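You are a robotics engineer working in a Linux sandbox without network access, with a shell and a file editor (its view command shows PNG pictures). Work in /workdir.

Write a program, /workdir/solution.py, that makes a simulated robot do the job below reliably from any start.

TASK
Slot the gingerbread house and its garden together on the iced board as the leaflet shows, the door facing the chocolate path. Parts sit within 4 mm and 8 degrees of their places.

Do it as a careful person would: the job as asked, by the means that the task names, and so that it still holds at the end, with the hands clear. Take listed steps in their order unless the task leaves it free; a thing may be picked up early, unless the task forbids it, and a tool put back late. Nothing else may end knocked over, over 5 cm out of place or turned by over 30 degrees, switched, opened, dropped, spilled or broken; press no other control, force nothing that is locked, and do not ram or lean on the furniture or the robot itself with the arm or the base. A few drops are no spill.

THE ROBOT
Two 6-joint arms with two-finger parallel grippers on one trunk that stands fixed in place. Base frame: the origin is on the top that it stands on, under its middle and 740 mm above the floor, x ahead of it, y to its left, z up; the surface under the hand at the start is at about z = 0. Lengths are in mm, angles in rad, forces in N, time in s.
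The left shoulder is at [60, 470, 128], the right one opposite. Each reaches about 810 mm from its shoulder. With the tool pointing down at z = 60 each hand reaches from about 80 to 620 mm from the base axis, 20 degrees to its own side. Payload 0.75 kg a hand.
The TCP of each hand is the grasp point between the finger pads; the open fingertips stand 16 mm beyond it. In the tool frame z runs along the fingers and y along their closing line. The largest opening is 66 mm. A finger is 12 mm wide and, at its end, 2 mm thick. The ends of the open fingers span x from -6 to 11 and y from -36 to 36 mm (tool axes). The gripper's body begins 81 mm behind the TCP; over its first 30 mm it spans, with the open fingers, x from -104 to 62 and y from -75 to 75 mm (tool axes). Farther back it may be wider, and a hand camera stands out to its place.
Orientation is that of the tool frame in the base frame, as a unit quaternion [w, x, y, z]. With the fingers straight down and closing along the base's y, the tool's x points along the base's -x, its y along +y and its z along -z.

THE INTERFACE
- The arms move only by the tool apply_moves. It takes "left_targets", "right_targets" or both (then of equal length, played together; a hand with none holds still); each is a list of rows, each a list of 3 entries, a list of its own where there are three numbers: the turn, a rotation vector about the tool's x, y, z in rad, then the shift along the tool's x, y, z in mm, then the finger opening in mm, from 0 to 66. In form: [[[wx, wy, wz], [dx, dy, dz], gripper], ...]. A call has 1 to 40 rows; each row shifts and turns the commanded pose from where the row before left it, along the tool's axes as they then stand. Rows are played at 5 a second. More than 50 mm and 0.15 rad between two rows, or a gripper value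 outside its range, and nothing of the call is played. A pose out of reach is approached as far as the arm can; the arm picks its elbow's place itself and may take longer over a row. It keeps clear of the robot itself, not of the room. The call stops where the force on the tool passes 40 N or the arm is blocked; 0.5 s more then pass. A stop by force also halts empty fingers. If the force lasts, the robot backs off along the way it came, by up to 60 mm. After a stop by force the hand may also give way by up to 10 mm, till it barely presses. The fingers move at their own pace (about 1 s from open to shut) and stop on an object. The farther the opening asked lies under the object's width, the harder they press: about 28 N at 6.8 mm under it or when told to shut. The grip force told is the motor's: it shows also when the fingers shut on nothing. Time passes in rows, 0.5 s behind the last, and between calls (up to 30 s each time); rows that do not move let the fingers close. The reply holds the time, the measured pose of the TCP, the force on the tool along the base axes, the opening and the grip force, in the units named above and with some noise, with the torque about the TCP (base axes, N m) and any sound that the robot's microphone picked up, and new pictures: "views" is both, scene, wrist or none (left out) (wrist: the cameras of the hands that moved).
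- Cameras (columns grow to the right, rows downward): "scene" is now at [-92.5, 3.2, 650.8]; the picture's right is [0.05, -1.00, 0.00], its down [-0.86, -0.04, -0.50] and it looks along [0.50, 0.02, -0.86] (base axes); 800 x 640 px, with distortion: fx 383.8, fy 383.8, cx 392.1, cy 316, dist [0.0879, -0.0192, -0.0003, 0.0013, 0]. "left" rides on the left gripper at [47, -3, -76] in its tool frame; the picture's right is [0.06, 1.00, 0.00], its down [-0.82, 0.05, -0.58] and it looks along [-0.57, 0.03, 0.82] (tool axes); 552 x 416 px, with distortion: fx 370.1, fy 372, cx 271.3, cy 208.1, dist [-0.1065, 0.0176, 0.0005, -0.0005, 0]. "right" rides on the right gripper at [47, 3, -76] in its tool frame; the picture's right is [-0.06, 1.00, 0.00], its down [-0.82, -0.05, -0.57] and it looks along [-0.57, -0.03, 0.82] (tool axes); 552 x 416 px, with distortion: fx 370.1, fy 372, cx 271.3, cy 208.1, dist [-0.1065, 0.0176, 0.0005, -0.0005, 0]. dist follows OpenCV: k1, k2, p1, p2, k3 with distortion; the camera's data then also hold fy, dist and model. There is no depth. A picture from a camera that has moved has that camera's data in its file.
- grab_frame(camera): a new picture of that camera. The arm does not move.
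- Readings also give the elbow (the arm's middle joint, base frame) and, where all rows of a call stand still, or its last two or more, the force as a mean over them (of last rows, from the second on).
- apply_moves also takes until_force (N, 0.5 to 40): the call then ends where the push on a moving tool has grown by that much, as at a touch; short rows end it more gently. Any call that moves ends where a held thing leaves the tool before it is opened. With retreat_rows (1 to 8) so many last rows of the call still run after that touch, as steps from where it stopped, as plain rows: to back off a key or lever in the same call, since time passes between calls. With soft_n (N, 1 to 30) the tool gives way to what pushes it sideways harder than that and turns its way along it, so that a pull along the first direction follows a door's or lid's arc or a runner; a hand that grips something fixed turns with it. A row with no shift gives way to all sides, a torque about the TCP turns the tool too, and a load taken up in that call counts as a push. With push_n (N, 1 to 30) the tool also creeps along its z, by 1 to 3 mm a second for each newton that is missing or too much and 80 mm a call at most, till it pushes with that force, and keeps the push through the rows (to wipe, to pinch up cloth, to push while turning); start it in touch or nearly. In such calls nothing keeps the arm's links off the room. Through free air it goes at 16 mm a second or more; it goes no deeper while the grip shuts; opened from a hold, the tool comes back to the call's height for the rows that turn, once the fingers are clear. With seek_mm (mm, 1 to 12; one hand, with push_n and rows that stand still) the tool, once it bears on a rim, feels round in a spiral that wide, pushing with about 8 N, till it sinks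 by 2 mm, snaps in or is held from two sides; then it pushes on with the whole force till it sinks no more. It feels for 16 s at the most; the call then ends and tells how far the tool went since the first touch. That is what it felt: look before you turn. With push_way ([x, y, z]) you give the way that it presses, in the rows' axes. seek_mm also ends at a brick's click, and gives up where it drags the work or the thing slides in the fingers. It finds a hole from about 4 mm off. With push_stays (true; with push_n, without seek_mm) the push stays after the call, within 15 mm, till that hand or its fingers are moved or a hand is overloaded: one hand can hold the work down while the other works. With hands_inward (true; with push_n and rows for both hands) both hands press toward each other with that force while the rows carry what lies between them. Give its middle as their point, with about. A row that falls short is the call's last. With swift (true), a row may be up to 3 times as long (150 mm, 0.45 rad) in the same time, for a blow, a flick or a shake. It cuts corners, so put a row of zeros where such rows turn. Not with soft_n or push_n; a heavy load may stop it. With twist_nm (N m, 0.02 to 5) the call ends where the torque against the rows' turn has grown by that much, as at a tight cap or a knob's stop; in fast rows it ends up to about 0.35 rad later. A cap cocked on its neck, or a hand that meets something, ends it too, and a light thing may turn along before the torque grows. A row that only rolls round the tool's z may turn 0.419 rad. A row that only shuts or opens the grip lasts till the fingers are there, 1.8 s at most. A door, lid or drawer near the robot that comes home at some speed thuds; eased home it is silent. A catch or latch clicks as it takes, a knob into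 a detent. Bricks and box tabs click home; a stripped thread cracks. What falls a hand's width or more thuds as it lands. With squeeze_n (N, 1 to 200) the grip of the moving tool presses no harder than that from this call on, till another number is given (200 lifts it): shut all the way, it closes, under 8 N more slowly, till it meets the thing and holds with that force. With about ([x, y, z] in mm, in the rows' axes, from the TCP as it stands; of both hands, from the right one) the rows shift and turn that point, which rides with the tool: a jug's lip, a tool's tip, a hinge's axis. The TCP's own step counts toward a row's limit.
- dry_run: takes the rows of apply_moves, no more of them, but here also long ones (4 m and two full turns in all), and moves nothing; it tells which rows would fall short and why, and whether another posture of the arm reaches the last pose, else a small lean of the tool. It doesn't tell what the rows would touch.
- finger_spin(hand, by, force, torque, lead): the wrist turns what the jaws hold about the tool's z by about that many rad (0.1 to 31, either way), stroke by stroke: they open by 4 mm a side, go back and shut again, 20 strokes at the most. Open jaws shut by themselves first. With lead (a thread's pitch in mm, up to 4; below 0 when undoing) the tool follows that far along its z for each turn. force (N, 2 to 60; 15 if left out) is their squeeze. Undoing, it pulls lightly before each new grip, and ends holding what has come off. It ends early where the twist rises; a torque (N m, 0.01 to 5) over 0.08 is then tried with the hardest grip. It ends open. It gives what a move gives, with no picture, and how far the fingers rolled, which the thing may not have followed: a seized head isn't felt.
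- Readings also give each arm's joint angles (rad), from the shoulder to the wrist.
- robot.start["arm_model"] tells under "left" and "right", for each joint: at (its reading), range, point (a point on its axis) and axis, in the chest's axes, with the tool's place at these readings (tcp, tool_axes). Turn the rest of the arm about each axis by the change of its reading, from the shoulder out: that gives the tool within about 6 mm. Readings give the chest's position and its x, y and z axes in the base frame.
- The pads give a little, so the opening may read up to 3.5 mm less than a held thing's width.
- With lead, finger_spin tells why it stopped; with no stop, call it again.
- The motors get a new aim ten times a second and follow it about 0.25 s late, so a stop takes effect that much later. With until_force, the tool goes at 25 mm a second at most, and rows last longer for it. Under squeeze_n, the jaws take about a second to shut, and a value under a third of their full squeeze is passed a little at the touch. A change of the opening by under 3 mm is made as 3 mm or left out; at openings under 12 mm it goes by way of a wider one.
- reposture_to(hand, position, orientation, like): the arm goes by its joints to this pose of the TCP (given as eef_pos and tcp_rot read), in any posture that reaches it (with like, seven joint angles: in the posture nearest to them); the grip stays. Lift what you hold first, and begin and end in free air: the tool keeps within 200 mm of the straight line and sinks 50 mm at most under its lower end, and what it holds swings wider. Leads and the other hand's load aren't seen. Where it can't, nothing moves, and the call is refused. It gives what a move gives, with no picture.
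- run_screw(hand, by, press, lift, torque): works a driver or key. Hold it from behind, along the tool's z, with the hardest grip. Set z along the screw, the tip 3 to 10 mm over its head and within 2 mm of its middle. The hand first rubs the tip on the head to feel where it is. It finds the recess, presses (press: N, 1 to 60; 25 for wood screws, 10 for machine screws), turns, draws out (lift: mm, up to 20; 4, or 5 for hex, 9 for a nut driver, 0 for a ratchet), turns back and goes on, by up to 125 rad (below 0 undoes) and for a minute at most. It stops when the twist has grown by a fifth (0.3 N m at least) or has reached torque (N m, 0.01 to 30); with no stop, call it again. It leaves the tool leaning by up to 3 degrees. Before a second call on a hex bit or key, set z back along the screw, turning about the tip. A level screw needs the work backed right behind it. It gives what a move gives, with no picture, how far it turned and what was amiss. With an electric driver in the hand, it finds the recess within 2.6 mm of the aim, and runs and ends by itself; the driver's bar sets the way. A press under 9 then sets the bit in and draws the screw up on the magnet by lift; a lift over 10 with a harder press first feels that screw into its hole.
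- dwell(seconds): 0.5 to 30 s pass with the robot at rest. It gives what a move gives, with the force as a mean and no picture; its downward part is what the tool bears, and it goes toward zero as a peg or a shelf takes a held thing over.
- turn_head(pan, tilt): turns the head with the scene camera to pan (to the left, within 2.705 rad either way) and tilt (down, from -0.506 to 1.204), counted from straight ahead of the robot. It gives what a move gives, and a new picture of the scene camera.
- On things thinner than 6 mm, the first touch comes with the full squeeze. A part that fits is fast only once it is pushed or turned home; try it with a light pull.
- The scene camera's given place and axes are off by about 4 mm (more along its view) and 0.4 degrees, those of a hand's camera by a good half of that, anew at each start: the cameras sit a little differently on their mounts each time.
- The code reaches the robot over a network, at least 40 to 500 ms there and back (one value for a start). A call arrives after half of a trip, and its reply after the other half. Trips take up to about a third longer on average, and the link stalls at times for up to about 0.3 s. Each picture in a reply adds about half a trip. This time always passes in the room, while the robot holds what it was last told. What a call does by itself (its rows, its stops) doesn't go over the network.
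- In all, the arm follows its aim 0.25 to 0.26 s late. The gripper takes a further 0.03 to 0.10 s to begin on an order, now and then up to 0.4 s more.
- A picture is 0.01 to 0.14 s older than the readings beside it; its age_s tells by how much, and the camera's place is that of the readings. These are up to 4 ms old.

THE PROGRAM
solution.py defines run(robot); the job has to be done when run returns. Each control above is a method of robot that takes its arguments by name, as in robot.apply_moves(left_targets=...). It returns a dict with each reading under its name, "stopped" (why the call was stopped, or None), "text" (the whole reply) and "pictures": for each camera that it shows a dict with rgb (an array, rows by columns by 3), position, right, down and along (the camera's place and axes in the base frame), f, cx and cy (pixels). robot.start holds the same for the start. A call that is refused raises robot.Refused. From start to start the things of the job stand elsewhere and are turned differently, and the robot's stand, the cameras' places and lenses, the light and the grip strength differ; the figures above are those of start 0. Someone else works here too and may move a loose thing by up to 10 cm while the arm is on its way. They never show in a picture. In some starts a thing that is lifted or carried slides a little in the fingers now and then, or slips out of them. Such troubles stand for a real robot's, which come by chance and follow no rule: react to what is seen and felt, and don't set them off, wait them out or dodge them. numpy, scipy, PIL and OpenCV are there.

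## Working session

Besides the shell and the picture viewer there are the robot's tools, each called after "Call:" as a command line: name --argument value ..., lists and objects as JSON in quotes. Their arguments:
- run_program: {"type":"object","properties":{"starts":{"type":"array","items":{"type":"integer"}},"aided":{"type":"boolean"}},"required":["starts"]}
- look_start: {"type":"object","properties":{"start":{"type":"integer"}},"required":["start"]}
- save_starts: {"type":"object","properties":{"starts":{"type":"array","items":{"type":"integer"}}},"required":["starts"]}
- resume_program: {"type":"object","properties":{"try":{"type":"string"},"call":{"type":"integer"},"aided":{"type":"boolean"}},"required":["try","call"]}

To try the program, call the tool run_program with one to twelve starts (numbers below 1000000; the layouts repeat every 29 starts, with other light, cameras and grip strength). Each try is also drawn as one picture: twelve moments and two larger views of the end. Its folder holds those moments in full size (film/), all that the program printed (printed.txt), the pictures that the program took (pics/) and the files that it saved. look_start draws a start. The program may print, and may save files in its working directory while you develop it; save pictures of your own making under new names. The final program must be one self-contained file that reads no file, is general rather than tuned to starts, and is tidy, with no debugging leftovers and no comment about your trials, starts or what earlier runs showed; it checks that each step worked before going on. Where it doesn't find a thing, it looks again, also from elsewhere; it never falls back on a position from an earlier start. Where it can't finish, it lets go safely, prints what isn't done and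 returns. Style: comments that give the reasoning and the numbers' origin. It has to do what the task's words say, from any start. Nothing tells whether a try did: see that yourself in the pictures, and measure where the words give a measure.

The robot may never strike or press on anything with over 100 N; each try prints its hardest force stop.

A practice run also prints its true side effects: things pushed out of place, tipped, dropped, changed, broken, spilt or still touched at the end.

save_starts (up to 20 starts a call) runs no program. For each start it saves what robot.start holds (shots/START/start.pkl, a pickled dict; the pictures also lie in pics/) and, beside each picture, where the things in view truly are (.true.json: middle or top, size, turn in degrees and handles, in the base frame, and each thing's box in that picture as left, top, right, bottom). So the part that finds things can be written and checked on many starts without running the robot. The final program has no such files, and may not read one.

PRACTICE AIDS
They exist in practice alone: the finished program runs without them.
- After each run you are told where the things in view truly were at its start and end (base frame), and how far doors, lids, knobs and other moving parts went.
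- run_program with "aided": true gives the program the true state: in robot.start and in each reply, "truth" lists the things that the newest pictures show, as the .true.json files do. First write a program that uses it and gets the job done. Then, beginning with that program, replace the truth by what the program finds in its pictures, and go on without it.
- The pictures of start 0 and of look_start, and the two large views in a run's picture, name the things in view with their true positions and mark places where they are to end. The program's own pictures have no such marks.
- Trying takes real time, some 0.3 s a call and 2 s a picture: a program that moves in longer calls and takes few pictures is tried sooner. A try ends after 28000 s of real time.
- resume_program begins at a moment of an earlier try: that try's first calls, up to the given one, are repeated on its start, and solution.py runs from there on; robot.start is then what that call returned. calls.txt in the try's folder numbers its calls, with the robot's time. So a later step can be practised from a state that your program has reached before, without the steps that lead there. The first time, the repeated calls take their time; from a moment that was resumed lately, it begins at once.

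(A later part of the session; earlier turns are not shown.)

```bash
cd /workdir && cat src/70_team.py && cat dev/suffix.py
```

```text
# --------------------------------------------------------------------------- looking and learning

PARK = {side: solve_joints(side, pose(np.diag([-1., 1, -1]), (300, y, 290))) for side, y in (("left", 390), ("right", -390))}
# Where the hands look for a part that the head does not see: behind and beside the board and the stands.
LOOKOUTS = np.array([(450, -200, 0), (300, -160, 0), (400, -380, 0), (470, 30, 0), (380, 220, 0), (430, 400, 0)])
# What calibration has to find for each arm, with its likely size: the joints' offsets
# (rad; the wrist's make up the task's 2 to 6 degrees) and the camera's seat (mm, rad).
ARM_ERRORS = np.array([0.02, 0.015, 0.015, 0.045, 0.045, 0.045, 2, 2, 2, 0.004, 0.004, 0.004])
BOARD_ERRORS = np.array([6, 6, 0.01, 1e-4, 1e-4, 0.03])


def camera_at(arm, motors, errors):
    return forward(arm.side, motors + errors[..., :6]) @ arm.mount @ twist(errors[..., 6:])


def drift(T, point):
    """The shift of point and the turn that the motion T makes."""
    return np.concatenate([apply(T, point) - point, turn_of(T)], -1)


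def slab(height):
    return [(Solid((TABLE[0] + 100, TABLE[2], 0), (TABLE[1], TABLE[3], height)), np.eye(4))]


class Team:
    """Both arms and the cameras, and what they have learnt about the room."""

    def __init__(self, robot):
        self.robot, self.room, self.random, self.arms = robot, Room(), np.random.default_rng(0), []
        self.arms += [Arm(robot, side, self.arms) for side in SHOULDER]
        self.unseen = []                    # stands in for things that are not found yet
        self.scene_seat = np.eye(4)

    def other(self, arm):
        return self.arms[arm is self.arms[0]]

    def obstacles(self, arm, *without):
        return solids_of(self.room.things(arm.load, *without)) + self.other(arm).solids() + self.unseen

    def go(self, arm, q, opening=None, insist=True):
        """Travels to these joint angles; the fingers are at the narrower of the two openings meanwhile.
        Where it has to insist, a third of the usual margin will do."""
        opening = arm.opening if opening is None else opening
        arm.set_opening(min(opening, arm.opening))
        if q is not PARK[arm.side]:
            self.make_way(arm, np.linspace(arm.q, q, 12))
        solids = self.obstacles(arm)
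        for share in (1, 0.6, 0.33) if insist else (1,):
            path = plan_path(arm.side, arm.q, q, lambda at: arm.clearance(at, solids), share * arm.margin, self.random)
            if path is not None:
                arm.travel(path)
                return arm.set_opening(opening)
        raise NoWay(f"the {arm.side} arm finds no clear way")

    def park(self, arm):
        if norm((arm.q - PARK[arm.side]) * LEVER) > 40 and not arm.load:
            self.go(arm, PARK[arm.side])

    def make_way(self, arm, q):
        """Parks the other arm if it is idle and near to any of these joint angles of this one."""
        other = self.other(arm)
        if (arm.clearance(q, other.solids()) < np.minimum(arm.clearance(q, []), 35)).any():
            self.park(other)

    def view(self, picture, T):
        return View(picture, T, [solid for arm in self.arms for solid in arm.solids()])

    def look(self, arm):
        picture = arm.rest(1, views="wrist")["pictures"][arm.side]
        return self.view(picture, arm.T @ arm.camera)

    def overview(self, pan=0.0, tilt=1.0):
        picture = self.arms[0].call(self.robot.turn_head, pan=pan, tilt=tilt)["pictures"]["scene"]
        return self.view(picture, camera_pose(picture) @ self.scene_seat)

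    def prospects(self, arm, subject, landmarks, distances, lowest, keep_clear=()):
        """The arm's viewpoints on the subject, and what each would tell."""
        solids = self.obstacles(arm) + list(keep_clear)
        options = viewpoints(arm, subject.middle(), solids, distances, lowest)
        if len(options) < 12:       # at the rim of its reach, it makes do with a farther look
            options = np.vstack([options, viewpoints(arm, subject.middle(), solids, np.add(distances[-1], (60, 130)), lowest)])
        others, body = self.room.things(), self.other(arm).solids()
        cameras = (Camera(arm.lens, T @ arm.camera, hand_solids(T, 66) + body) for T in forward(arm.side, options))
        return options, np.reshape([information(camera, subject, landmarks, others) for camera in cameras], (-1, 6, 6))

    def tour(self, arm, options, gains, known, regret):
        """Visits one viewpoint after another, always the one that leaves the least regret, and yields its picture.
        known is the information at hand, and gains what each viewpoint adds to it."""
        while len(options):
            best = np.argmin(regret(known + gains) + norm((options - arm.q) * LEVER) / 3000)
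            try:
                self.go(arm, options[best], arm.opening if arm.load else 66, insist=False)
                known = known + gains[best]
                yield self.look(arm)
            except NoWay:
                pass
            options, gains = np.delete(options, best, 0), np.delete(gains, best, 0)

    def observe(self, arm, subject, count, landmarks=(), views=(), keep_clear=(), distances=(150, 210), lowest=12):
        """Adds count close pictures of the subject to views; a turn weighs as much as the shift it makes 60 mm away."""
        options, gains = self.prospects(arm, subject, list(landmarks), distances, lowest, keep_clear)
        known = np.diag(np.repeat([4, 0.1], 3) ** -2) + sum(
            information(view, subject, list(landmarks), self.room.things()) for view in views)

        def regret(H):
            return np.sqrt(np.diagonal(np.linalg.inv(H), 0, 1, 2) @ np.repeat([1, 60 ** 2], 3))

        return list(views) + list(itertools.islice(self.tour(arm, options, gains, known, regret), count))

    def calibrate(self):
        """Each hand photographs the board in six postures, chosen to tell its errors apart. The board's
        place and both arms' errors are then those with which all these pictures agree."""
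        board, sightings = self.room.board, []
        middle, first_guess = board.middle(), board.T
        for arm in self.arms:
            options, gains = self.prospects(arm, board, [], (200, 330), 28)
            moved = camera_at(arm, options[:, None], np.diag(ARM_ERRORS)) @ inverse(camera_at(arm, options, np.zeros(12)))[:, None]
            slopes = drift(moved.reshape(-1, 4, 4), middle).reshape(-1, 12, 6)
            gains = 8 * slopes @ gains @ np.swapaxes(slopes, 1, 2)
            tour = self.tour(arm, options, gains, np.eye(12), lambda H: -np.linalg.slogdet(H)[1] / 3)
            for view in itertools.islice(tour, 11):
                seen = Thing("board", board.shape, board.T)
                astray = twist(self.random.normal(size=(20000, 6)) * np.repeat([10, 3 * DEG], 3))
                if hunt([view], seen, [], view.T @ astray @ inverse(view.T) @ board.T, 4, 2, np.inf, 4) > 0.5:
                    weight = np.linalg.cholesky(8 * information(view, seen, [], []))
                    sightings.append((arm, arm.motors, inverse(view.T) @ seen.T, weight))
                    self.adjust(sightings, first_guess)
                if sum(sighting[0] is arm for sighting in sightings) == 6:
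                    break
            else:
                raise Trouble(f"the {arm.side} hand's camera does not find the board")
            self.park(arm)
        for arm in self.arms:
            arm.margin = 14.0

    def adjust(self, sightings, first_guess):
        board, middle = self.room.board, self.room.board.middle()

        def unpack(x):
            errors = x * np.r_[ARM_ERRORS, ARM_ERRORS, BOARD_ERRORS]
            return dict(zip(self.arms, (errors[:12], errors[12:24]))), first_guess @ twist(errors[24:])

        def residuals(x):
            errors, T = unpack(x)
            return np.concatenate([x] + [drift(camera_at(arm, motors, errors[arm]) @ seen @ inverse(T), middle) @ weight
                                         for arm, motors, seen, weight in sightings])

        errors, board.T = unpack(least_squares(residuals, np.zeros(30), loss="soft_l1", f_scale=2).x)
        for arm in self.arms:
            arm.offset, arm.camera = errors[arm][:6], arm.mount @ twist(errors[arm][6:])

    def register(self, view, shifts=1.5, turns=0.4):
        """Corrects the camera's pose by the board, and tells if enough of that is in its picture."""
        board = self.room.board
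        seen, others = Thing("board", board.shape, board.T), self.room.things(board)
        if len(view.visible_marks(seen, others)) < 25:
            return False
        if locate([view], seen, others, Doubt(seen, view.T, shifts, turns)) < 0.35:
            raise Trouble("the board is not where it was")
        view.T = board.T @ inverse(seen.T) @ view.T
        return True

    def line_up(self, view, part):
        """Shifts a camera that may be some mm astray till it has the part where that is thought to be, if it sees it."""
        seen = Thing(part.name, part.shape, part.T)
        found = locate([view], seen, self.room.things(part), Doubt(seen, shift(part.middle()), 3, 0.7)) > FOUND
        view.T = shift(found * (part.middle() - seen.middle())) @ view.T
        return found

    def pinpoint(self, views, part, frame, shifts, turns):
        """Corrects the part's pose by the pictures; if they suit it poorly, it is sought farther off."""
        others, before, results = self.room.things(), part.T, []
        for widen in (1, 2.5):
            part.T = before
            doubt = Doubt(part, frame, np.multiply(shifts, widen), np.multiply(turns, widen))
            results.append((locate(views, part, others, doubt) - 0.02 * widen, part.T))
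            if results[0][0] > 0.6:
                break
        support, T = max(results, key=lambda result: result[0])
        part.T = T if support > FOUND else before
        return support > FOUND

    def begin(self):
        """Nothing but the leaflet is over 130 mm high, so the arms can get out of the picture once that is found."""
        for arm in self.arms:
            arm.rezero()
        picture = self.robot.start["pictures"]["scene"]
        self.room.find_fitting(self.view(picture, camera_pose(picture)), self.room.leaflet)
        self.unseen = slab(130)
        self.find_fittings()
        self.unseen = slab(90)
        self.calibrate()
        view = self.overview()
        told = view.T
        self.register(view, 4, 0.4)
        self.scene_seat = inverse(told) @ view.T

    def find_fittings(self):
        room = self.room
        for arm in self.arms:
            self.park(arm)
        for pan, tilt in ((0, 1.0), (0.4, 0.9), (-0.4, 0.9), (0, 0.7)):
            view = self.overview(pan, tilt)
            if all([room.find_fitting(view, thing) for thing in (room.board, room.leaflet, room.rack, room.tray)]):
                return view
        raise Trouble("the board, the leaflet, the rack or the tray is not to be seen")

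    def nearest_arm(self, point):
        """The arm to look at point with; the other one gets out of the picture."""
        arm = min(self.arms, key=lambda arm: norm(SHOULDER[arm.side] - point) + 400 * bool(arm.load))
        self.park(self.other(arm))
        return arm

    def misplaced(self, view):
        """The resting parts that this overview should show and does not."""
        things = self.room.things()
        sights = [(part, *view.support(part, things)) for part in self.room.parts if part.known and not part.holder()]
        return [part for part, support, count in sights if count > 20 and support < 0.2]

    def survey(self):
        """Checks everything in an overview, and goes close to each patch that could be a missing part."""
        room, self.unseen = self.room, []
        views = [self.find_fittings()]
        for part in self.misplaced(views[0]):
            room.lose(part)
        self.unseen, visited = slab(90), [np.zeros(3)]
        if room.tray in room.rough:
            # From afar a fence fits about as well one picket (14.4 mm) to the side.
            tray = room.tray.T
            close = self.observe(self.nearest_arm(tray[:3, 3]), Part("fence", tray), 2, distances=(200, 260), lowest=28)
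            spots = apply(tray, grid(np.arange(-20, 21, 2), np.arange(-8, 9, 2), [0]))
            if close and room.seek_fitting(close, room.tray, spots, turn_of(tray)[2] / DEG + np.arange(-3, 4)):
                room.rough.remove(room.tray)
        lookouts = list(LOOKOUTS)
        while not all(part.known for part in room.parts) and len(visited) < 12:
            spots = np.vstack([room.suspects(view) for view in views])
            spots = spots[norm(spots[:, None] - visited).min(1) > 25]
            if len(spots):
                visited.append(spots[0])
                views += self.identify(spots[0])
            elif lookouts:
                spot = lookouts.pop(0)
                views += self.observe(self.nearest_arm(spot), Part("roof panel", shift(spot)), 1, distances=(260, 330), lowest=60)
            else:
                break
        self.unseen = []

    def identify(self, spot):
        """Finds out which of the missing parts lies near spot, and returns the pictures taken for it."""
        room, arm = self.room, self.nearest_arm(spot)

        def look_at(subject, count, views=()):
            views = self.observe(arm, subject, count, views=views, distances=(200, 240), lowest=28 if views else 44)
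            for view in views[-count:]:
                fit([view], room.things(), room.things(), [camera_doubt(view)])
            return views

        views = look_at(Part("chimney", shift(spot - 15 * Z)), 2)
        missing = {part.name: part for part in room.parts if not part.known}.values()
        if views:
            room.refit(views, room.leaflet)
            score, part = max(((room.find_part(views, part, spot, 50), part) for part in missing), key=lambda s: s[0])
            if 0.35 < score < 0.7:
                views = look_at(part, 1, views)
                score = room.find_part(views, part, apply(part.T, part.kind.spot), 25)
            if score > 0.5:
                room.note(part)
        return views




# ---- development only
import pickle,time,glob,os,sys,traceback
np.set_printoptions(suppress=True,linewidth=220,precision=1)
CFG=dict(stop_after=None,troubles=4,skip=(),verbose=1)
#CFG
class D: n=0;t=0;t0=time.time();truth=None;depth=0;k=0;shots=[];calls=[]
def P(*a): print('%4d %4.0f %4.0fs'%(D.n,D.t,time.time()-D.t0),' '*D.depth,*a,flush=True)
_call=Arm.call
def call(self,control,**k):
    r=_call(self,control,**k);D.n+=1;D.t=r['t'];D.last=r
    if r.get('truth') and r['pictures']: D.truth=r['truth']['things'] if isinstance(r['truth'],dict) else r['truth']
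    D.calls.append((D.n,self.side,control.__name__,self.q.copy(),self.motors.copy(),self.aim.copy(),self.gap,r[self.side+'_ft_force'],self.squeeze))
    if self.load and self.squeeze>19 and not getattr(self,'hard',0): P('HARD',self.side,self.gap,self.squeeze)
    self.hard=self.squeeze>19
    if r['stopped'] or 'heard' in r['text'] or 'out of reach' in r['text']: P('!!',self.side,r['stopped'],[l for l in r['text'].split('\n') if 'heard' in l or 'reach' in l],r[self.side+'_ft_force'])
    return r
Arm.call=call
KEY={'wall':'side wall','man':'gingerbread man'}
def vs_truth(part):
    if not D.truth: return ''
    c=[t for t in D.truth if KEY.get(part.name,part.name) in t['name']]
    if not c: return 'no truth'
    t=min(c,key=lambda t:norm(t['centre']-part.middle()))
    return 'est-true %s tilt %.0f/%.0f yaw %.0f/%.0f'%(part.middle()-t['centre'],np.degrees(np.arccos(part.T[2,2])),t['tilt'],np.degrees(np.arctan2(part.T[1,0],part.T[0,0])),t['yaw'])
def draw(view,things,others):
    im=view.rgb.copy()
    for t in things:
        m=view.visible_marks(t,others)
        if not len(m): continue
        uv,n,_=view.edges(m,t.T);off,cl=view.match(m,uv,n,2)
        for p,o,c in zip(uv,off,cl):
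            cv2.circle(im,tuple(np.round(p*8).astype(int)),6,(0,255,0) if c>0 and abs(o)<.8 else (255,255,0) if c>0 else (255,0,255),-1,cv2.LINE_AA,3)
    return im
def state(b):
    r=b.room;fit_=[r.board,r.leaflet,r.rack,r.tray];pl=list(itertools.chain(*r.steps));owners=[None]+fit_+b.arms
    return dict(t=D.t,n=D.n,fit=[(f.T,f in r.fittings) for f in fit_],seat=b.scene_seat,lens={a.side:dict(a.lens,rgb=a.lens['rgb'].shape) for a in b.arms},
        parts=[(p.local,[o is p.parent for o in owners].index(True),p.known,pl.index(p.place) if p.place else None) for p in r.parts],
        arms=[dict({k:getattr(a,k) for k in 'offset camera mount opening grip margin aim band q T gap squeeze motors'.split()},load=r.parts.index(a.load) if a.load else None) for a in b.arms],
        extra={k:v for k,v in b.__dict__.items() if isinstance(v,(int,float,bool,set))})
def restore(b,s):
    r=b.room;fit_=[r.board,r.leaflet,r.rack,r.tray];pl=list(itertools.chain(*r.steps));owners=[None]+fit_+b.arms
    for f,(T,k) in zip(fit_,s['fit']): f.T=T
    r.fittings=[f for f,(T,k) in zip(fit_,s['fit']) if k];b.scene_seat=s['seat'];r.put_in_order()
    for p,(l,o,k,i) in zip(r.parts,s['parts']):
        p.parent,p.local,p.known,p.place=owners[o],l,k,None if i is None else pl[i]
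        if i is not None: pl[i].part=p
    for a,d in zip(b.arms,s['arms']):
        a.__dict__.update(d);a.load=None if d['load'] is None else r.parts[d['load']]
    pass
def keep(tag,views,things,**more):
    b=D.b;D.k+=1;name='dbg/%04d_%03d_%s'%(D.n,D.k,tag.replace(' ','_'))
    if not views: return
    ims=[draw(v,things,b.room.things()) for v in views];h=max(i.shape[0] for i in ims)
    cv2.imwrite(name+'.jpg',np.hstack([cv2.copyMakeBorder(i,0,h-i.shape[0],0,0,0) for i in ims])[...,::-1])
    pickle.dump(dict(state=state(b),views=[(v.raw,v.T,v.T0,v.qs) for v in views],truth=D.truth,**more),open(name+'.pkl','wb'))
_view=Team.view
def view(self,picture,T):
    v=_view(self,picture,T);v.T0=T;v.qs=[(a.side,a.q,a.gap) for a in self.arms]
    v.raw=dict(picture,rgb=cv2.imencode('.png',picture['rgb'])[1]);return v
Team.view=view
def wrap(cls,name,before=None,after=None,indent=True):
    f=getattr(cls,name) if cls else globals()[name]
    def g(*a,**k):
        x=before(*a,**k) if before else None
        D.depth+=indent
        try: r=f(*a,**k)
        finally: D.depth-=indent
        if after: after(r,x,*a,**k)
        return r
    if cls: setattr(cls,name,g)
    else: globals()[name]=g
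def dT(A,B,p):
    d=drift(A@inverse(B),p);return '%s %s'%(d[:3],d[3:]/DEG)
def sup(views,p): return ' '.join('%.2f/%d'%v.support(p,D.b.room.things()) for v in views)
def a_pin(r,x,b,views,part,*a):
    P('pin',part.name,r,'' if r and sys._getframe(2).f_code.co_name=='measure' else sup(views,part),'moved',dT(part.T,x,part.middle()),vs_truth(part));keep('pin_'+part.name,views,[part],before=x,part=b.room.parts.index(part),args=a)
wrap(Team,'pinpoint',lambda b,v,p,*a:p.T,a_pin)
def a_meas(r,x,b,views,part,place,*a):
    r and P('measured',sup(views,part),'board',sup(views,b.room.board),'off goal',dT(part.T,place.goal(b.room.board),apply(part.T,place.point)),'miss %.1f %.1f'%place.miss(part,b.room.board),'cams',*['%.1f'%norm(drift(v.T@inverse(v.T0),part.middle())[:3]) for v in views])
wrap(Builder,'measure',None,a_meas)
def a_fp(r,x,room,views,part,near,*a):
    P('find',part.name,'%.2f'%r,part.middle(),vs_truth(part),'%.0fs'%(time.time()-x))
    if r>.35: keep('find_'+part.name,views,[part],near=near)
wrap(Room,'find_part',lambda *a:time.time(),a_fp)
wrap(Room,'find_fitting',None,lambda r,x,room,v,t:P('fitting',t.name,r,t.T[:2,3],'%.1f'%(turn_of(t.T)[2]/DEG),'%.2f/%d'%v.support(room.group(t)[0],room.group(t)[1])))
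wrap(Room,'lose',lambda room,p:sys._getframe(2).f_code.co_name not in('note','pick') and P('LOSE',p.name),None,0)
def a_adj(r,x,b,s,g):
    if len(s)%6==0:
        res=np.array([drift(forward(a.side,m+a.offset)@a.camera@seen@inverse(b.room.board.T),b.room.board.middle()) for a,m,seen,w in s])
        P('calib',*[(1000*a.offset,drift(inverse(a.mount)@a.camera,0*X)*np.repeat([1,1000],3)) for a in b.arms],'res',res.std(0)*np.repeat([10,1000],3),b.room.board.T[:2,3])
wrap(Team,'adjust',None,a_adj)
wrap(Team,'identify',lambda b,s:P('identify at',s))
wrap(Room,'seek_fitting',None,lambda r,x,room,v,t,*a:len(v)>1 and (P('seek',t.name,r,t.T[:2,3],sup(v,room.group(t)[0])),keep('seek',v,[p for p in room.parts if p.parent is t])))
def g2s(g): return '%s w%.0f z%s b%d'%(apply(g['T'],PINCH).round(),g['width'],g['T'][:3,2],g['back'])
wrap(None,'find_route',lambda *a:time.time(),lambda r,x,room,part,*a:P('route',part.name,r.side,'%.1f'%r.cost,g2s(r.grip) if r.side else '','' if r.target in (None,a[0]) else ('via',r.target.flat,(room.board.T@r.target.T)[:3,3]),'%.0fs'%(time.time()-x)))
wrap(Builder,'take',lambda b,a,p,g:P('TAKE',a.side,p.name,g2s(g)))
wrap(Builder,'insert',lambda b,a,p:P('INSERT',a.side,p.name,p.T[:3,3]))
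wrap(Team,'misplaced',None,lambda r,x,b,v:(P('overview',*['%s %.2f/%d'%(p.name[:3],*s) for p in b.room.parts if p.known and not p.holder() for s in [v.support(p,b.room.things())] if s[1]>20 and s[0]<.4]),r and keep('over',[v],r)))
wrap(Builder,'inspect',lambda b:P('INSPECT'))
wrap(Arm,'grasp',lambda a,w:D.n,lambda r,x,a,w:P('GRASP',a.side,'w%.1f in %d: from %.1f to %.1f/%.0f'%(w,D.n-x,[c[6] for c in D.calls if c[1]==a.side][-3],a.gap,a.squeeze)))
wrap(Builder,'recover',lambda b:P('RECOVER'))
wrap(Arm,'slide',lambda a,g,p,w,*r:(D.n,a.miss(g,p)@w),lambda r,x,a,g,p,w,*_:(CFG['verbose'] or r>1.5) and P('slide',a.side,'%.0f in %d, short %.1f, aside %.1f'%(x[1],D.n-x[0],r,norm(np.cross(a.miss(g,p),w))),'f',D.last[a.side+'_ft_force']))
wrap(Arm,'settle',lambda *a:D.n,lambda r,x,a,g,p,w:CFG['verbose'] and P('settle',a.side,D.n-x,a.miss(g,p),'%.1f'%(norm(turn_of(inverse(a.T)@g))/DEG)))
wrap(Arm,'travel',lambda *a,**k:D.t,lambda r,x,a,path,**k:(k or CFG['verbose']>1) and P('travel',a.side,len(path),a.T[:3,3],'err',a.miss(forward(a.side,path[-1]),0*X),'%.0fs'%(D.t-x),[l for l in D.last['text'].split('\n') if not l.startswith(('left_','right_','t:','chest','head'))] if k else ''))
wrap(Arm,'set_opening',lambda a,o:(a.opening,a.gap,a.squeeze),lambda r,x,a,o:(x[0]==0 and o) and P('shut' if o==0 else 'open',a.side,'from %.1f/%.0f to %.1f/%.0f'%(*x[1:],a.gap,a.squeeze)))
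wrap(Descent,'corner_first',lambda w,a,t:P('corner first %.1f'%t))
wrap(Arm,'rezero',lambda a:a.aim,lambda r,x,a:a.aim is x and P('!! rezero refused'))
class Stop(Exception): pass
def b_adv(b,*a,**k):
    pickle.dump(state(b),open('state_%04d.pkl'%D.n,'wb'))
    if CFG['stop_after'] is not None and sum(p.place is not None for p in b.room.parts)>=CFG['stop_after']: raise Stop
wrap(Builder,'carry',b_adv,None,0)
wrap(Builder,'lay_down',lambda b,a:P('LAY DOWN',a.side))
for _n in 'find_shove','find_sweep': wrap(None,_n,lambda *a:time.time(),lambda r,x,room,p,_n=_n:P('DRAG',_n,p.middle(),r.side and (r.side,'%.0f'%r.merit,apply(r.tool,FINGER_TIP.mean(0)),r.tool[:3,2],r.move),'%.0fs'%(time.time()-x)))
wrap(Builder,'find_in_hand',lambda b,a:a.load.T,lambda r,x,b,a:P('in hand',r,dT(a.load.T,x,a.T[:3,3])))
_print=print;D.troubles=0
def print(*a,**k):
    _print(*a,**k)
    if a and str(a[0]).startswith('Trying again'):
        D.troubles+=1
        if D.troubles>=CFG['troubles']: raise Stop

def run(robot):
    os.makedirs('dbg',exist_ok=True)
    if robot.start['t']>0:
        for f in sorted(glob.glob('/workdir/runs/*/state_*.pkl'))[::-1]:
            s=pickle.load(open(f,'rb'))
            if abs(s['t']-robot.start['t'])<.01 and norm(s['arms'][0]['motors']-read_joints(robot.start,'left'))<.01: break
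        else: print('no state');return
        robot.start['pictures']={k:dict(v,rgb=np.zeros(v['rgb'],np.uint8)) for k,v in s['lens'].items()}
    b=D.b=Builder(robot)
    if robot.start['t']>0:
        print('restored',f);restore(b,s);D.n=s['n'];_s=b.survey
        b.begin=lambda:None
        def once(): b.survey=_s
        b.survey=once
    _f=b.fill
    def fill(p):
        if CFG['skip']=='all': raise Stop
        return p.name in CFG['skip'] or _f(p)
    b.fill=fill
    try: b.build();b.withdraw()
    except Stop: pass
    except Exception: print('\n'.join(l for l in traceback.format_exc().split('\n') if '~' not in l and 'in g' not in l and 'r=f' not in l))
    for pl in itertools.chain(*b.room.steps): print('END',pl.name,pl.part and '%.1f %.1f'%pl.miss(pl.part,b.room.board),end='; ')
    try:
        for pan in (0,): b.overview(pan)
        t=next(t for t in D.truth if 'iced' in t['name']);B=level(*t['centre'][:2],0,t['yaw']);print('\nTRUE',end=' ')
        for pl in itertools.chain(*b.room.steps):
            m=apply(B@pl.T,KINDS[pl.name].shape.middle());c=[t['centre']-m for t in D.truth if KEY.get(pl.name,pl.name) in t['name']]
            e=min(c,key=norm) if c else None;print(pl.name[:4],'?' if e is None else '%.1f'%norm(e) if norm(e)<2 else B[:3,:3].T@e,end='; ')
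    except Exception as e: print(repr(e))
    print();P('finished');pickle.dump(D.calls,open('calls.pkl','wb'));print('\n'*3000)
```

```bash
cd /workdir && cat src/40_room.py
```

```text
# --------------------------------------------------------------------------- the room

class Kind:
    """What is known of one sort of part: its shape, how it can rest, and where it can be pinched.
    A pinch is a point, the line along which the fingers close, the width there and a cost."""

    def __init__(self, shape, faces=(), pinches=(), rests=(np.eye(4), FLAT), stable=None, twin_sides=True, red_spot=None):
        self.shape, self.rests, self.stable = shape, rests, stable or rests       # it is set down in the stable ones only
        self.can_lie, self.foot = np.ptp(shape.skin[:, 1]) < 10, np.ptp(shape.skin[shape.skin[:, 2] < 10, 0])
        self.heft = np.prod(np.sort(np.ptp(shape.skin, axis=0))[1:]) / 12000       # about 1 for a wall
        self.spot, self.colour = (shape.middle(), BROWN) if red_spot is None else (np.array(red_spot), RED)
        self.turns = spin(Z, [0, 180] if twin_sides else [0])
        self.pinches = [((x, 0, z), Y, 8.0, 0.0) for x, z in faces] + list(pinches)

    def lies(self, T):
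        return self.can_lie and abs(T[2, 2]) < 0.7


def both_sides(*points):
    return [(sense * x, z) for x, z in points for sense in (-1, 1)]


def across(x, z, width):
    """A pinch on the rim, for a part that lies flat. It holds less surely than one on the faces."""
    return (x, 0, z), X, width, 1.5


GABLE_GRIPS = dict(faces=[(0, 98), (0, 85)] + both_sides((22, 84), (42, 66), (52, 50), (28, 12)),
                   pinches=[across(-57.3, 28, 15.4), across(57.3, 28, 15.4)])
KINDS = {
    "wall": Kind(wall_shape(), [(0, 74), (0, 60), (0, 16)] + both_sides((20, 72), (45, 30)),
                 [across(-53.3, 60, 17.4), across(53.3, 60, 17.4)]),
    "door gable": Kind(gable_shape(True), **GABLE_GRIPS),
    "window gable": Kind(gable_shape(False), **GABLE_GRIPS),
    "roof panel": Kind(roof_shape(), rests=[np.eye(4), spin(Y, 155), spin(Y, -158)], stable=[np.eye(4)], twin_sides=False,
                       pinches=[((50, 0, z), rot(Z, angle * DEG) @ X, 20, cost)
                                for angle in range(0, 180, 30) for z, cost in ((17, 0), (20, 0.5))]
                       + [((x, y, 4), Z, 8, 3) for x, y in ((16, 0), (76, 0), (46, -55), (46, 55))]),
    "chimney": Kind(chimney_shape(), rests=[np.eye(4), FLAT, spin(Y, 90), spin(X, 180)],
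                    stable=[np.eye(4), FLAT, spin(Y, 90)],
                    pinches=[((0, 0, z), way, width, 0) for z in (30, 22) for way, width in ((Y, 28), (X, 38))]),
    "tree": Kind(tree_shape(), [(0, 76), (0, 54), (0, 32), (0, 11)], [across(0, 10, 24), across(0, 45, 40), across(0, 67, 28.6)]),
    "man": Kind(man_shape(), [(0, 78), (0, 58), (0, 42), (0, 10)], [across(0, 46, 24.6), across(0, 79, 24.6)]),
    "snowman": Kind(snowman_shape(), [(0, 78), (0, 62), (0, 36), (0, 12)], [across(0, 34, 41.6), across(0, 62, 29.6)]),
    "lollipop": Kind(lollipop_shape(), red_spot=(0, 0, 58), stable=[FLAT],
                     rests=[spin(X, lean) @ spin(Z, roll) for lean in range(40, 125, 16) for roll in range(0, 180, 30)],
                     pinches=[((x, 0, 60), Y, 9, abs(x) / 12) for x in (0, -12, 12)]
                     + [((0, 0, 58), rot(Y, angle * DEG) @ X, 30, 0.7 + abs(angle) / 60) for angle in (-45, -22, 0, 22, 45)]
                     + [((0, 0, z), rot(Z, angle * DEG) @ X, 6.5, cost)
                        for angle in (0, 15, 45, 90, 135, 165) for z, cost in ((33, 0.7), (15, 1.5))]),
    "fence": Kind(fence_shape(), [(0, 33), (0, 12)] + both_sides((20, 30)), [across(0, 6, 52)]),
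}

# The kit comes packed: which part stands in which slot (x, y) of the rack and the tray.
RACK_SLOTS = [("wall", 0, -100), ("wall", 0, -50), ("door gable", 0, 0), ("window gable", 0, 50),
              ("snowman", 120, -100), ("man", 120, -50), ("tree", 120, 0), ("tree", 120, 50)]
TRAY_SLOTS = [("fence", 0, 0), ("fence", 0, 50)]
TRAY_HOLES = [(-32, -57), (20, -57)]
SLOT_FLOOR = 8.0
LOOSE = ["roof panel", "roof panel", "chimney", "lollipop", "lollipop"]
TABLE = (60, 620, -560, 560)        # the part of the table that the hands can work on
FOUND = 0.42                        # support from which a thing counts as seen; plain wood gives 0.1 to 0.3


class Place:
    """Where a part belongs, in the board's axes. It goes in along its own z, from depth mm up; entry mm
    before the end, point (its own axes) has to find the way. Anchors are the places and spots that it sits on."""

    def __init__(self, name, T, depth=SLOT_DEPTH, point=(0, 0, 0), anchors=(), entry=None, flat=False):
        self.name, self.T, self.point, self.anchors = name, T, np.array(point, float), anchors
        self.depth, self.entry, self.flat, self.part = depth, entry or depth, flat, None

    def up(self, goal):
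        return Z if self.flat else goal[:3, 2]

    def ready(self):
        return all(anchor.part for anchor, _ in self.anchors)

    def goal(self, board):
        """Its pose in the room, moved along with the anchors: they have some play in their own slots."""
        if not self.anchors or not self.ready():
            return board.T @ self.T
        spots = np.array([spot for _, spot in self.anchors], float)
        moved = np.array([apply(place.part.local @ inverse(place.T), spot) for place, spot in self.anchors])
        span, middle = spots[1] - spots[0], spots.mean(0)
        turn = np.cross(span, moved[1] - moved[0])[2] / (span @ span)
        return board.T @ pose(rot(Z, turn), (*moved.mean(0)[:2], middle[2])) @ shift(-middle) @ self.T

    def miss(self, part, board):
        """How far the part is from this place: mm at its middle or its foot, and degrees."""
        errors = inverse(board.T @ self.T) @ part.T @ part.kind.turns
        error = errors[norm(turn_of(errors)).argmin()]
        points = np.array([part.shape.middle(), self.point])
        return norm(apply(error, points) - points).max(), norm(turn_of(error)) / DEG

    def done(self, board):
        return self.part is not None and np.less(self.miss(self.part, board), (4, 8)).all()


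def leaflet_steps():
    """The leaflet's nine steps. The slots were measured on the board, which they are marked out on."""
    def in_slots(name, *spots, yaw=0):
        return [Place(name, level(x, y, BOARD_TOP - SLOT_DEPTH, yaw)) for x, y in spots]

    walls = in_slots("wall", (-45, 35), (45, 35), yaw=90)
    gables = [Place(name, level(0, y, BOARD_TOP), 80, (0, 0, 40), [(wall, (wall.T[0, 3], y, 80)) for wall in walls], 42)
              for name, y in (("door gable", -5), ("window gable", 75))]
    roofs = [Place("roof panel", level(0, 35, BOARD_TOP + APEX, yaw) @ spin(Y, SLOPE) @ shift(X), 16, (30, 0, 0),
                   [(gable, (x, gable.T[1, 3], 130)) for gable in gables]) for yaw, x in ((0, 30), (180, -30))]
    chimney = Place("chimney", level(0, 35, 142.6), 10, (0, 0, 5), [(roof, (0, y, 148)) for roof, y in zip(roofs, (-35, 105))])
    return [walls, gables, roofs, [chimney], in_slots("tree", (-116, 60), (116, 60)),
            in_slots("man", (-112, -45)) + in_slots("snowman", (112, -45)),
            in_slots("lollipop", (-36, -75), (36, -75)), in_slots("fence", (-98, -100), (98, -100))]


class Part(Thing):
    def __init__(self, name, T=np.eye(4), parent=None):
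        super().__init__(name, KINDS[name].shape, T, parent)
        self.kind, self.place, self.known = KINDS[name], None, False

    def holder(self):
        return self.parent if isinstance(self.parent, Arm) else None


class Room:
    """Where everything is thought to be."""

    def __init__(self):
        self.board, self.leaflet = Thing("board", board_shape()), Thing("leaflet", leaflet_shape())
        self.rack = Thing("rack", stand_shape(-78, 163, -131, 76))
        self.tray = Thing("tray", stand_shape(-57, 198, -161, 71))
        self.fittings, self.rough = [], set()       # those found so far, and those seen only from afar
        self.shoves = []                            # the ways in which the tray has been pushed
        self.slots = [(name, level(x, y, SLOT_FLOOR), stand) for stand, slots in
                      ((self.rack, RACK_SLOTS), (self.tray, TRAY_SLOTS)) for name, x, y in slots]
        self.parts = [Part(*slot) for slot in self.slots] + [Part(name) for name in LOOSE]
        self.steps = leaflet_steps()
        self.places = list(itertools.chain(*self.steps))
        self.slots += [(place.name, place.T, self.board) for place in self.places]
        self.slots += [("lollipop", level(x, y, SLOT_FLOOR, yaw), self.tray) for x, y in TRAY_HOLES for yaw in range(0, 180, 15)]

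    def things(self, *without):
        return [thing for thing in self.fittings + [p for p in self.parts if p.known] if thing not in without]

    def riders(self, stand):
        return [part for part in self.parts if part.parent is stand]

    def put_in_order(self):
        """Within a step the place farther from the tray goes first, so that the nearer one can serve as a stopover."""
        self.places = [place for step in self.steps
                       for place in sorted(step, key=lambda place: -(self.board.T @ place.T)[:2, 3].sum())]

    def forerunners(self, place):
        """The parts that will be built in before this place's turn."""
        return [Part(other.name, self.board.T @ other.T) for other in self.places[:self.places.index(place)]]

    def bears(self, place):
        return any(anchor is place and other.part for other in self.places for anchor, _ in other.anchors)

    def free_slots(self, part):
        """Where the part can stand in the garden for a while; a round hole takes it at any turn."""
        stops = []
        for place in self.places:
            slack = KINDS[place.name].foot - part.kind.foot
            if place.name == part.name == "lollipop":
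                stops += list(place.T @ spin(Z, np.arange(0, 180, 30)))
            elif not place.anchors and part.kind.can_lie and part.kind.foot > 20 and -1 < slack < 30:
                spare = max(round(slack / 2) - 3, 0)
                stops += [place.T @ shift(along * X) for along in {0, -spare, spare}]
        stops = np.reshape(stops, (-1, 4, 4))
        stops = stops[overlap(part.shape, shift(SLOT_DEPTH * Z) @ self.board.T @ stops, self.things(part, self.board)) < -3]
        return [Place(part.name, T) for T in stops]

    def in_the_way(self, part):
        """Whether a loose part lies on the board or so near that the garden would hem it in."""
        near = gaps(apply(part.T, part.shape.skin)[None], 0, self.board.solids())[0] < 30
        return bool(part.holder()) or near and part.kind.lies(part.T)

    def relief(self, without):
        """A function for the height of what lies under points: a stand, the board, a flat part or the table."""
        xs, ys = np.arange(TABLE[0] - 90, TABLE[1] + 90, 2), np.arange(TABLE[2] - 90, TABLE[3] + 90, 2)
        heights = np.zeros((len(xs), len(ys)))
        for thing in self.things(without, self.leaflet):
            points = apply(thing.T, thing.shape.skin)
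            if points[:, 2].max() < 50:
                top = np.median(points[points[:, 2] > np.median(points[:, 2]) - 0.1, 2])
                cover = np.zeros(heights.shape, np.uint8)
                cv2.fillConvexPoly(cover, cv2.convexHull(np.int32((points[:, 1::-1] - (ys[0], xs[0])) / 2)), 1)
                heights = np.maximum(heights, cv2.erode(cover, np.ones((5, 5))) * top)
        limit = np.array(heights.shape) - 1
        return lambda at: heights[tuple(np.moveaxis(np.clip((at[..., :2] - (xs[0], ys[0])) / 2, 0, limit).astype(int), -1, 0))]

    def suspects(self, view):
        """Patches of biscuit brown or sweet red that nothing known accounts for, largest first: points 15 mm over the table."""
        patches = view.discounting(self.things()).patches([BROWN, RED])
        _, _, sizes, middles = cv2.connectedComponentsWithStats(cv2.morphologyEx(patches, cv2.MORPH_CLOSE, np.ones((3, 3))))
        rays = np.column_stack([(middles - view.centre) / view.focal, np.ones(len(middles))]) @ view.T[:3, :3].T
        depths = (15 - view.T[2, 3]) / np.minimum(rays[:, 2], -1e-3)
        points, areas = view.T[:3, 3] + rays * depths[:, None], sizes[:, cv2.CC_STAT_AREA] * (depths / view.focal[0]) ** 2
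        # A sweet on a wall covers some 40 square mm, a lollipop's disc 250 to 700.
        keep = (areas > 130) & (points[:, :2] > TABLE[::2]).all(1) & (points[:, :2] < TABLE[1::2]).all(1)
        keep &= ~hidden(points - 30 * X, view.T[:3, 3], self.leaflet.solids(), 0)
        keep[0] = False
        return points[keep][np.argsort(-areas[keep])]

    def pick(self, part, arm):
        self.lose(part)
        part.ride(arm)
        part.known, arm.load = True, part

    def lose(self, part):
        if part.place:
            part.place.part = part.place = None
        part.ride(None)
        part.known = False

    def note(self, part):
        """Notes what a part that is at rest rides on, and the place that it sits in."""
        self.lose(part)
        part.known = True
        if part.kind.lies(part.T):      # pictures from above leave some mm of doubt about its height; the ground does not
            skin = apply(part.T, part.shape.skin)
            height = (skin[:, 2] - self.relief(part)(skin)).min()
            part.T = shift(-height * (abs(height) < 8) * Z) @ part.T
        for stand in (self.board, self.rack, self.tray):
            if stand.shape.solids[0][0].distance(apply(inverse(stand.T), part.middle() * (1, 1, 0))) < 1:
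                part.ride(stand)
        for place in self.places:
            if place.name == part.name and not place.part and np.less(place.miss(part, self.board), (15, 20)).all():
                part.place, place.part = place, part

    def group(self, thing):
        """A fitting with all that is slotted into it as one thing, and the other things."""
        members = [thing] + [part for part in self.riders(thing) if part.place or part.name not in LOOSE]
        return Thing(thing.name, joined(members, thing.T), thing.T), self.things(*members)

    def refit(self, views, thing):
        """Follows a small shift of a fitting, if that plainly suits the pictures better, and tells if it was seen."""
        group, others = self.group(thing)
        before = joint_support(views, group, others)
        after = locate(views, group, others, Doubt(group, group.T, (3, 3, 0.05), (0.02, 0.02, 1)))
        if after > max(FOUND, before + 0.05):
            thing.T = flattened(group.T)
        return max(before, after) > FOUND

    def seek_fitting(self, views, thing, spots, yaws):
        """Seeks a fitting at all these spots and turns, and tells if it was seen."""
        group, others = self.group(thing)
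        poses = (shift(spots)[:, None] @ spin(Z, yaws)).reshape(-1, 4, 4)
        seen = hunt([view.discounting(others) for view in views], group, others, poses, (4, 4, 1), (0.2, 0.2, 2), 8) > 0.3
        if seen:
            thing.T = flattened(group.T)
        return seen

    def find_fitting(self, view, thing):
        """Finds the board, the leaflet or a stand in an overview, and tells if its place is known.
        A stand is told by what it carries; when it is empty, it no longer matters."""
        riders = [part for part in self.riders(thing) if part.name not in LOOSE]
        stand = thing in (self.rack, self.tray)
        if thing in self.fittings and (self.refit([view], thing) or stand and not riders):
            return True
        step = 4.5 if stand else 8.5
        spots = grid(np.arange(TABLE[0], TABLE[1] + 60, step), np.arange(*TABLE[2:], step), [0])
        if stand:
            spots = spots[view.discounting(self.group(thing)[1]).near_patch(spots + 30 * Z, BROWN, 20)]
        if self.seek_fitting([view], thing, spots, np.arange(0, 360, 5) if thing is self.board else np.arange(-135, -44, 3.5)):
            self.fittings += [thing] * (thing not in self.fittings)
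            self.rough.add(thing)
            for part in riders:
                part.known = True
        return thing in self.fittings

    def find_part(self, views, part, near, radius):
        """Seeks a part within radius of near, in any way that it can have come to rest, and tells its score."""
        views, ground, kind = [view.discounting(self.things(part)) for view in views], self.relief(part), part.kind

        def plausible(points):
            return np.all([view.near_patch(points, kind.colour, 10 if kind.can_lie else 22) for view in views], 0)

        spots = grid(*2 * [np.arange(-radius, radius, 4)], [0]) + (*near[:2], 0)
        spots = spots[np.any([plausible(spots + height * Z) for height in (5, 20, 35, 50, 65)], 0)]
        poses = [np.array([part.T] + [stand.T @ T for name, T, stand in self.slots if name == part.name])]
        for turned in (spin(Z, np.arange(0, 360, 9))[:, None] @ np.array(kind.rests) @ shift(-kind.spot)).reshape(-1, 4, 4):
            feet = spots[:, None] + apply(turned, part.shape.skin[::1 + len(part.shape.skin) // 30])
            settled = spots + Z * (ground(feet) - feet[..., 2]).max(1)[:, None]
            poses.append(shift(settled) @ turned)
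        poses = np.concatenate(poses)
        return hunt(views, part, self.things(part), poses[plausible(apply(poses, kind.spot))], 2.5, 6, 11)
```

```bash
cd /workdir && tail -60 solution.py; ls runs | tail -5; cat dev/ed.py; cat sm
```

```text
import pickle
def run(robot):
    S='left' if robot.start['left_finger_gap']<robot.start['right_finger_gap'] else 'right'
    def mv(o,sq,z=0):
        r=robot.apply_moves(**{S+'_targets':[[[0,0,0],[0,0,z],o]]},squeeze_n=sq);e=robot.dwell(seconds=1)
        if 'heard' in r['text']+e['text']: print('CRASH',o,sq,g(r),g(e),log[-3:]);raise SystemExit
        return e
    g=lambda r:r[S+'_finger_gap'];f=lambda r:r[S+'_finger_force']
    try:
      for pol in 'ABC':
        res=[];log=[];tries=[]
        for k in range(22):
            w=mv(66,7.9);mv((15,18,21,25)[k%4],7.9)
            for a in range(10):
                if pol=='A':
                    if a: mv(15+a*.7%2,7.9)
                    c=mv((9.3,9.,9.6)[a%3],200)
                if pol=='B':
                    if a: mv(16,7.9);mv(11.5,7.9)
                    c=mv(9.3,200)
                if pol=='C':
                    if a: mv(11.6+a*.3%1,200)
                    c=mv((9.3,9.,9.6)[a%3],200)
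                log.append(g(c))
                if 9.15<g(c)<9.85: break
            else: tries.append(99);continue
            tries.append(a);e=mv(0,7.9);res.append((g(c),'%.0f'%f(e)))
        print(pol,end=' ')
        for p in sorted({r[0] for r in res}): print('%.1f>'%p+','.join(r[1] for r in res if r[0]==p),end=' ')
        print('\ntries',*tries)
        for p in sorted(set(log)): print('%.1f:%d'%(p,log.count(p)),end=' ')
        print()
    except SystemExit: pass
086_start114
087_start109
088_start114
089_start109
090_start114
def sub(f,a,b,n=1):
    import glob
    f=glob.glob('/workdir/src/%s*'%f)[0] if f.isdigit() else '/workdir/'+f
    s=open(f).read();assert a in s,(f,a);assert n!=1 or s.count(a)==1,('several',f,a)
    open(f,'w').write(s.replace(a,b))
def between(f,a,b,new):
    import glob
    f=glob.glob('/workdir/src/%s*'%f)[0] if f.isdigit() else '/workdir/'+f
    s=open(f).read();i=s.index(a);j=s.index(b,i+1) if b else len(s)
    open(f,'w').write(s[:i]+new+s[j:])
#!/bin/bash
# sm RUN : summary of the troubles in each start of a run
cd /workdir; for d in runs/$1*; do echo "== $d"; grep -v '^$' $d/printed.txt | grep -E "${P:-Trying|!!|HARD|LOSE|slide|LAY|DRAG|shoved|END|TRUE|finished|Error|File|Giving}" | cut -c1-${W:-260} | tail -${N:-40}; done
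```

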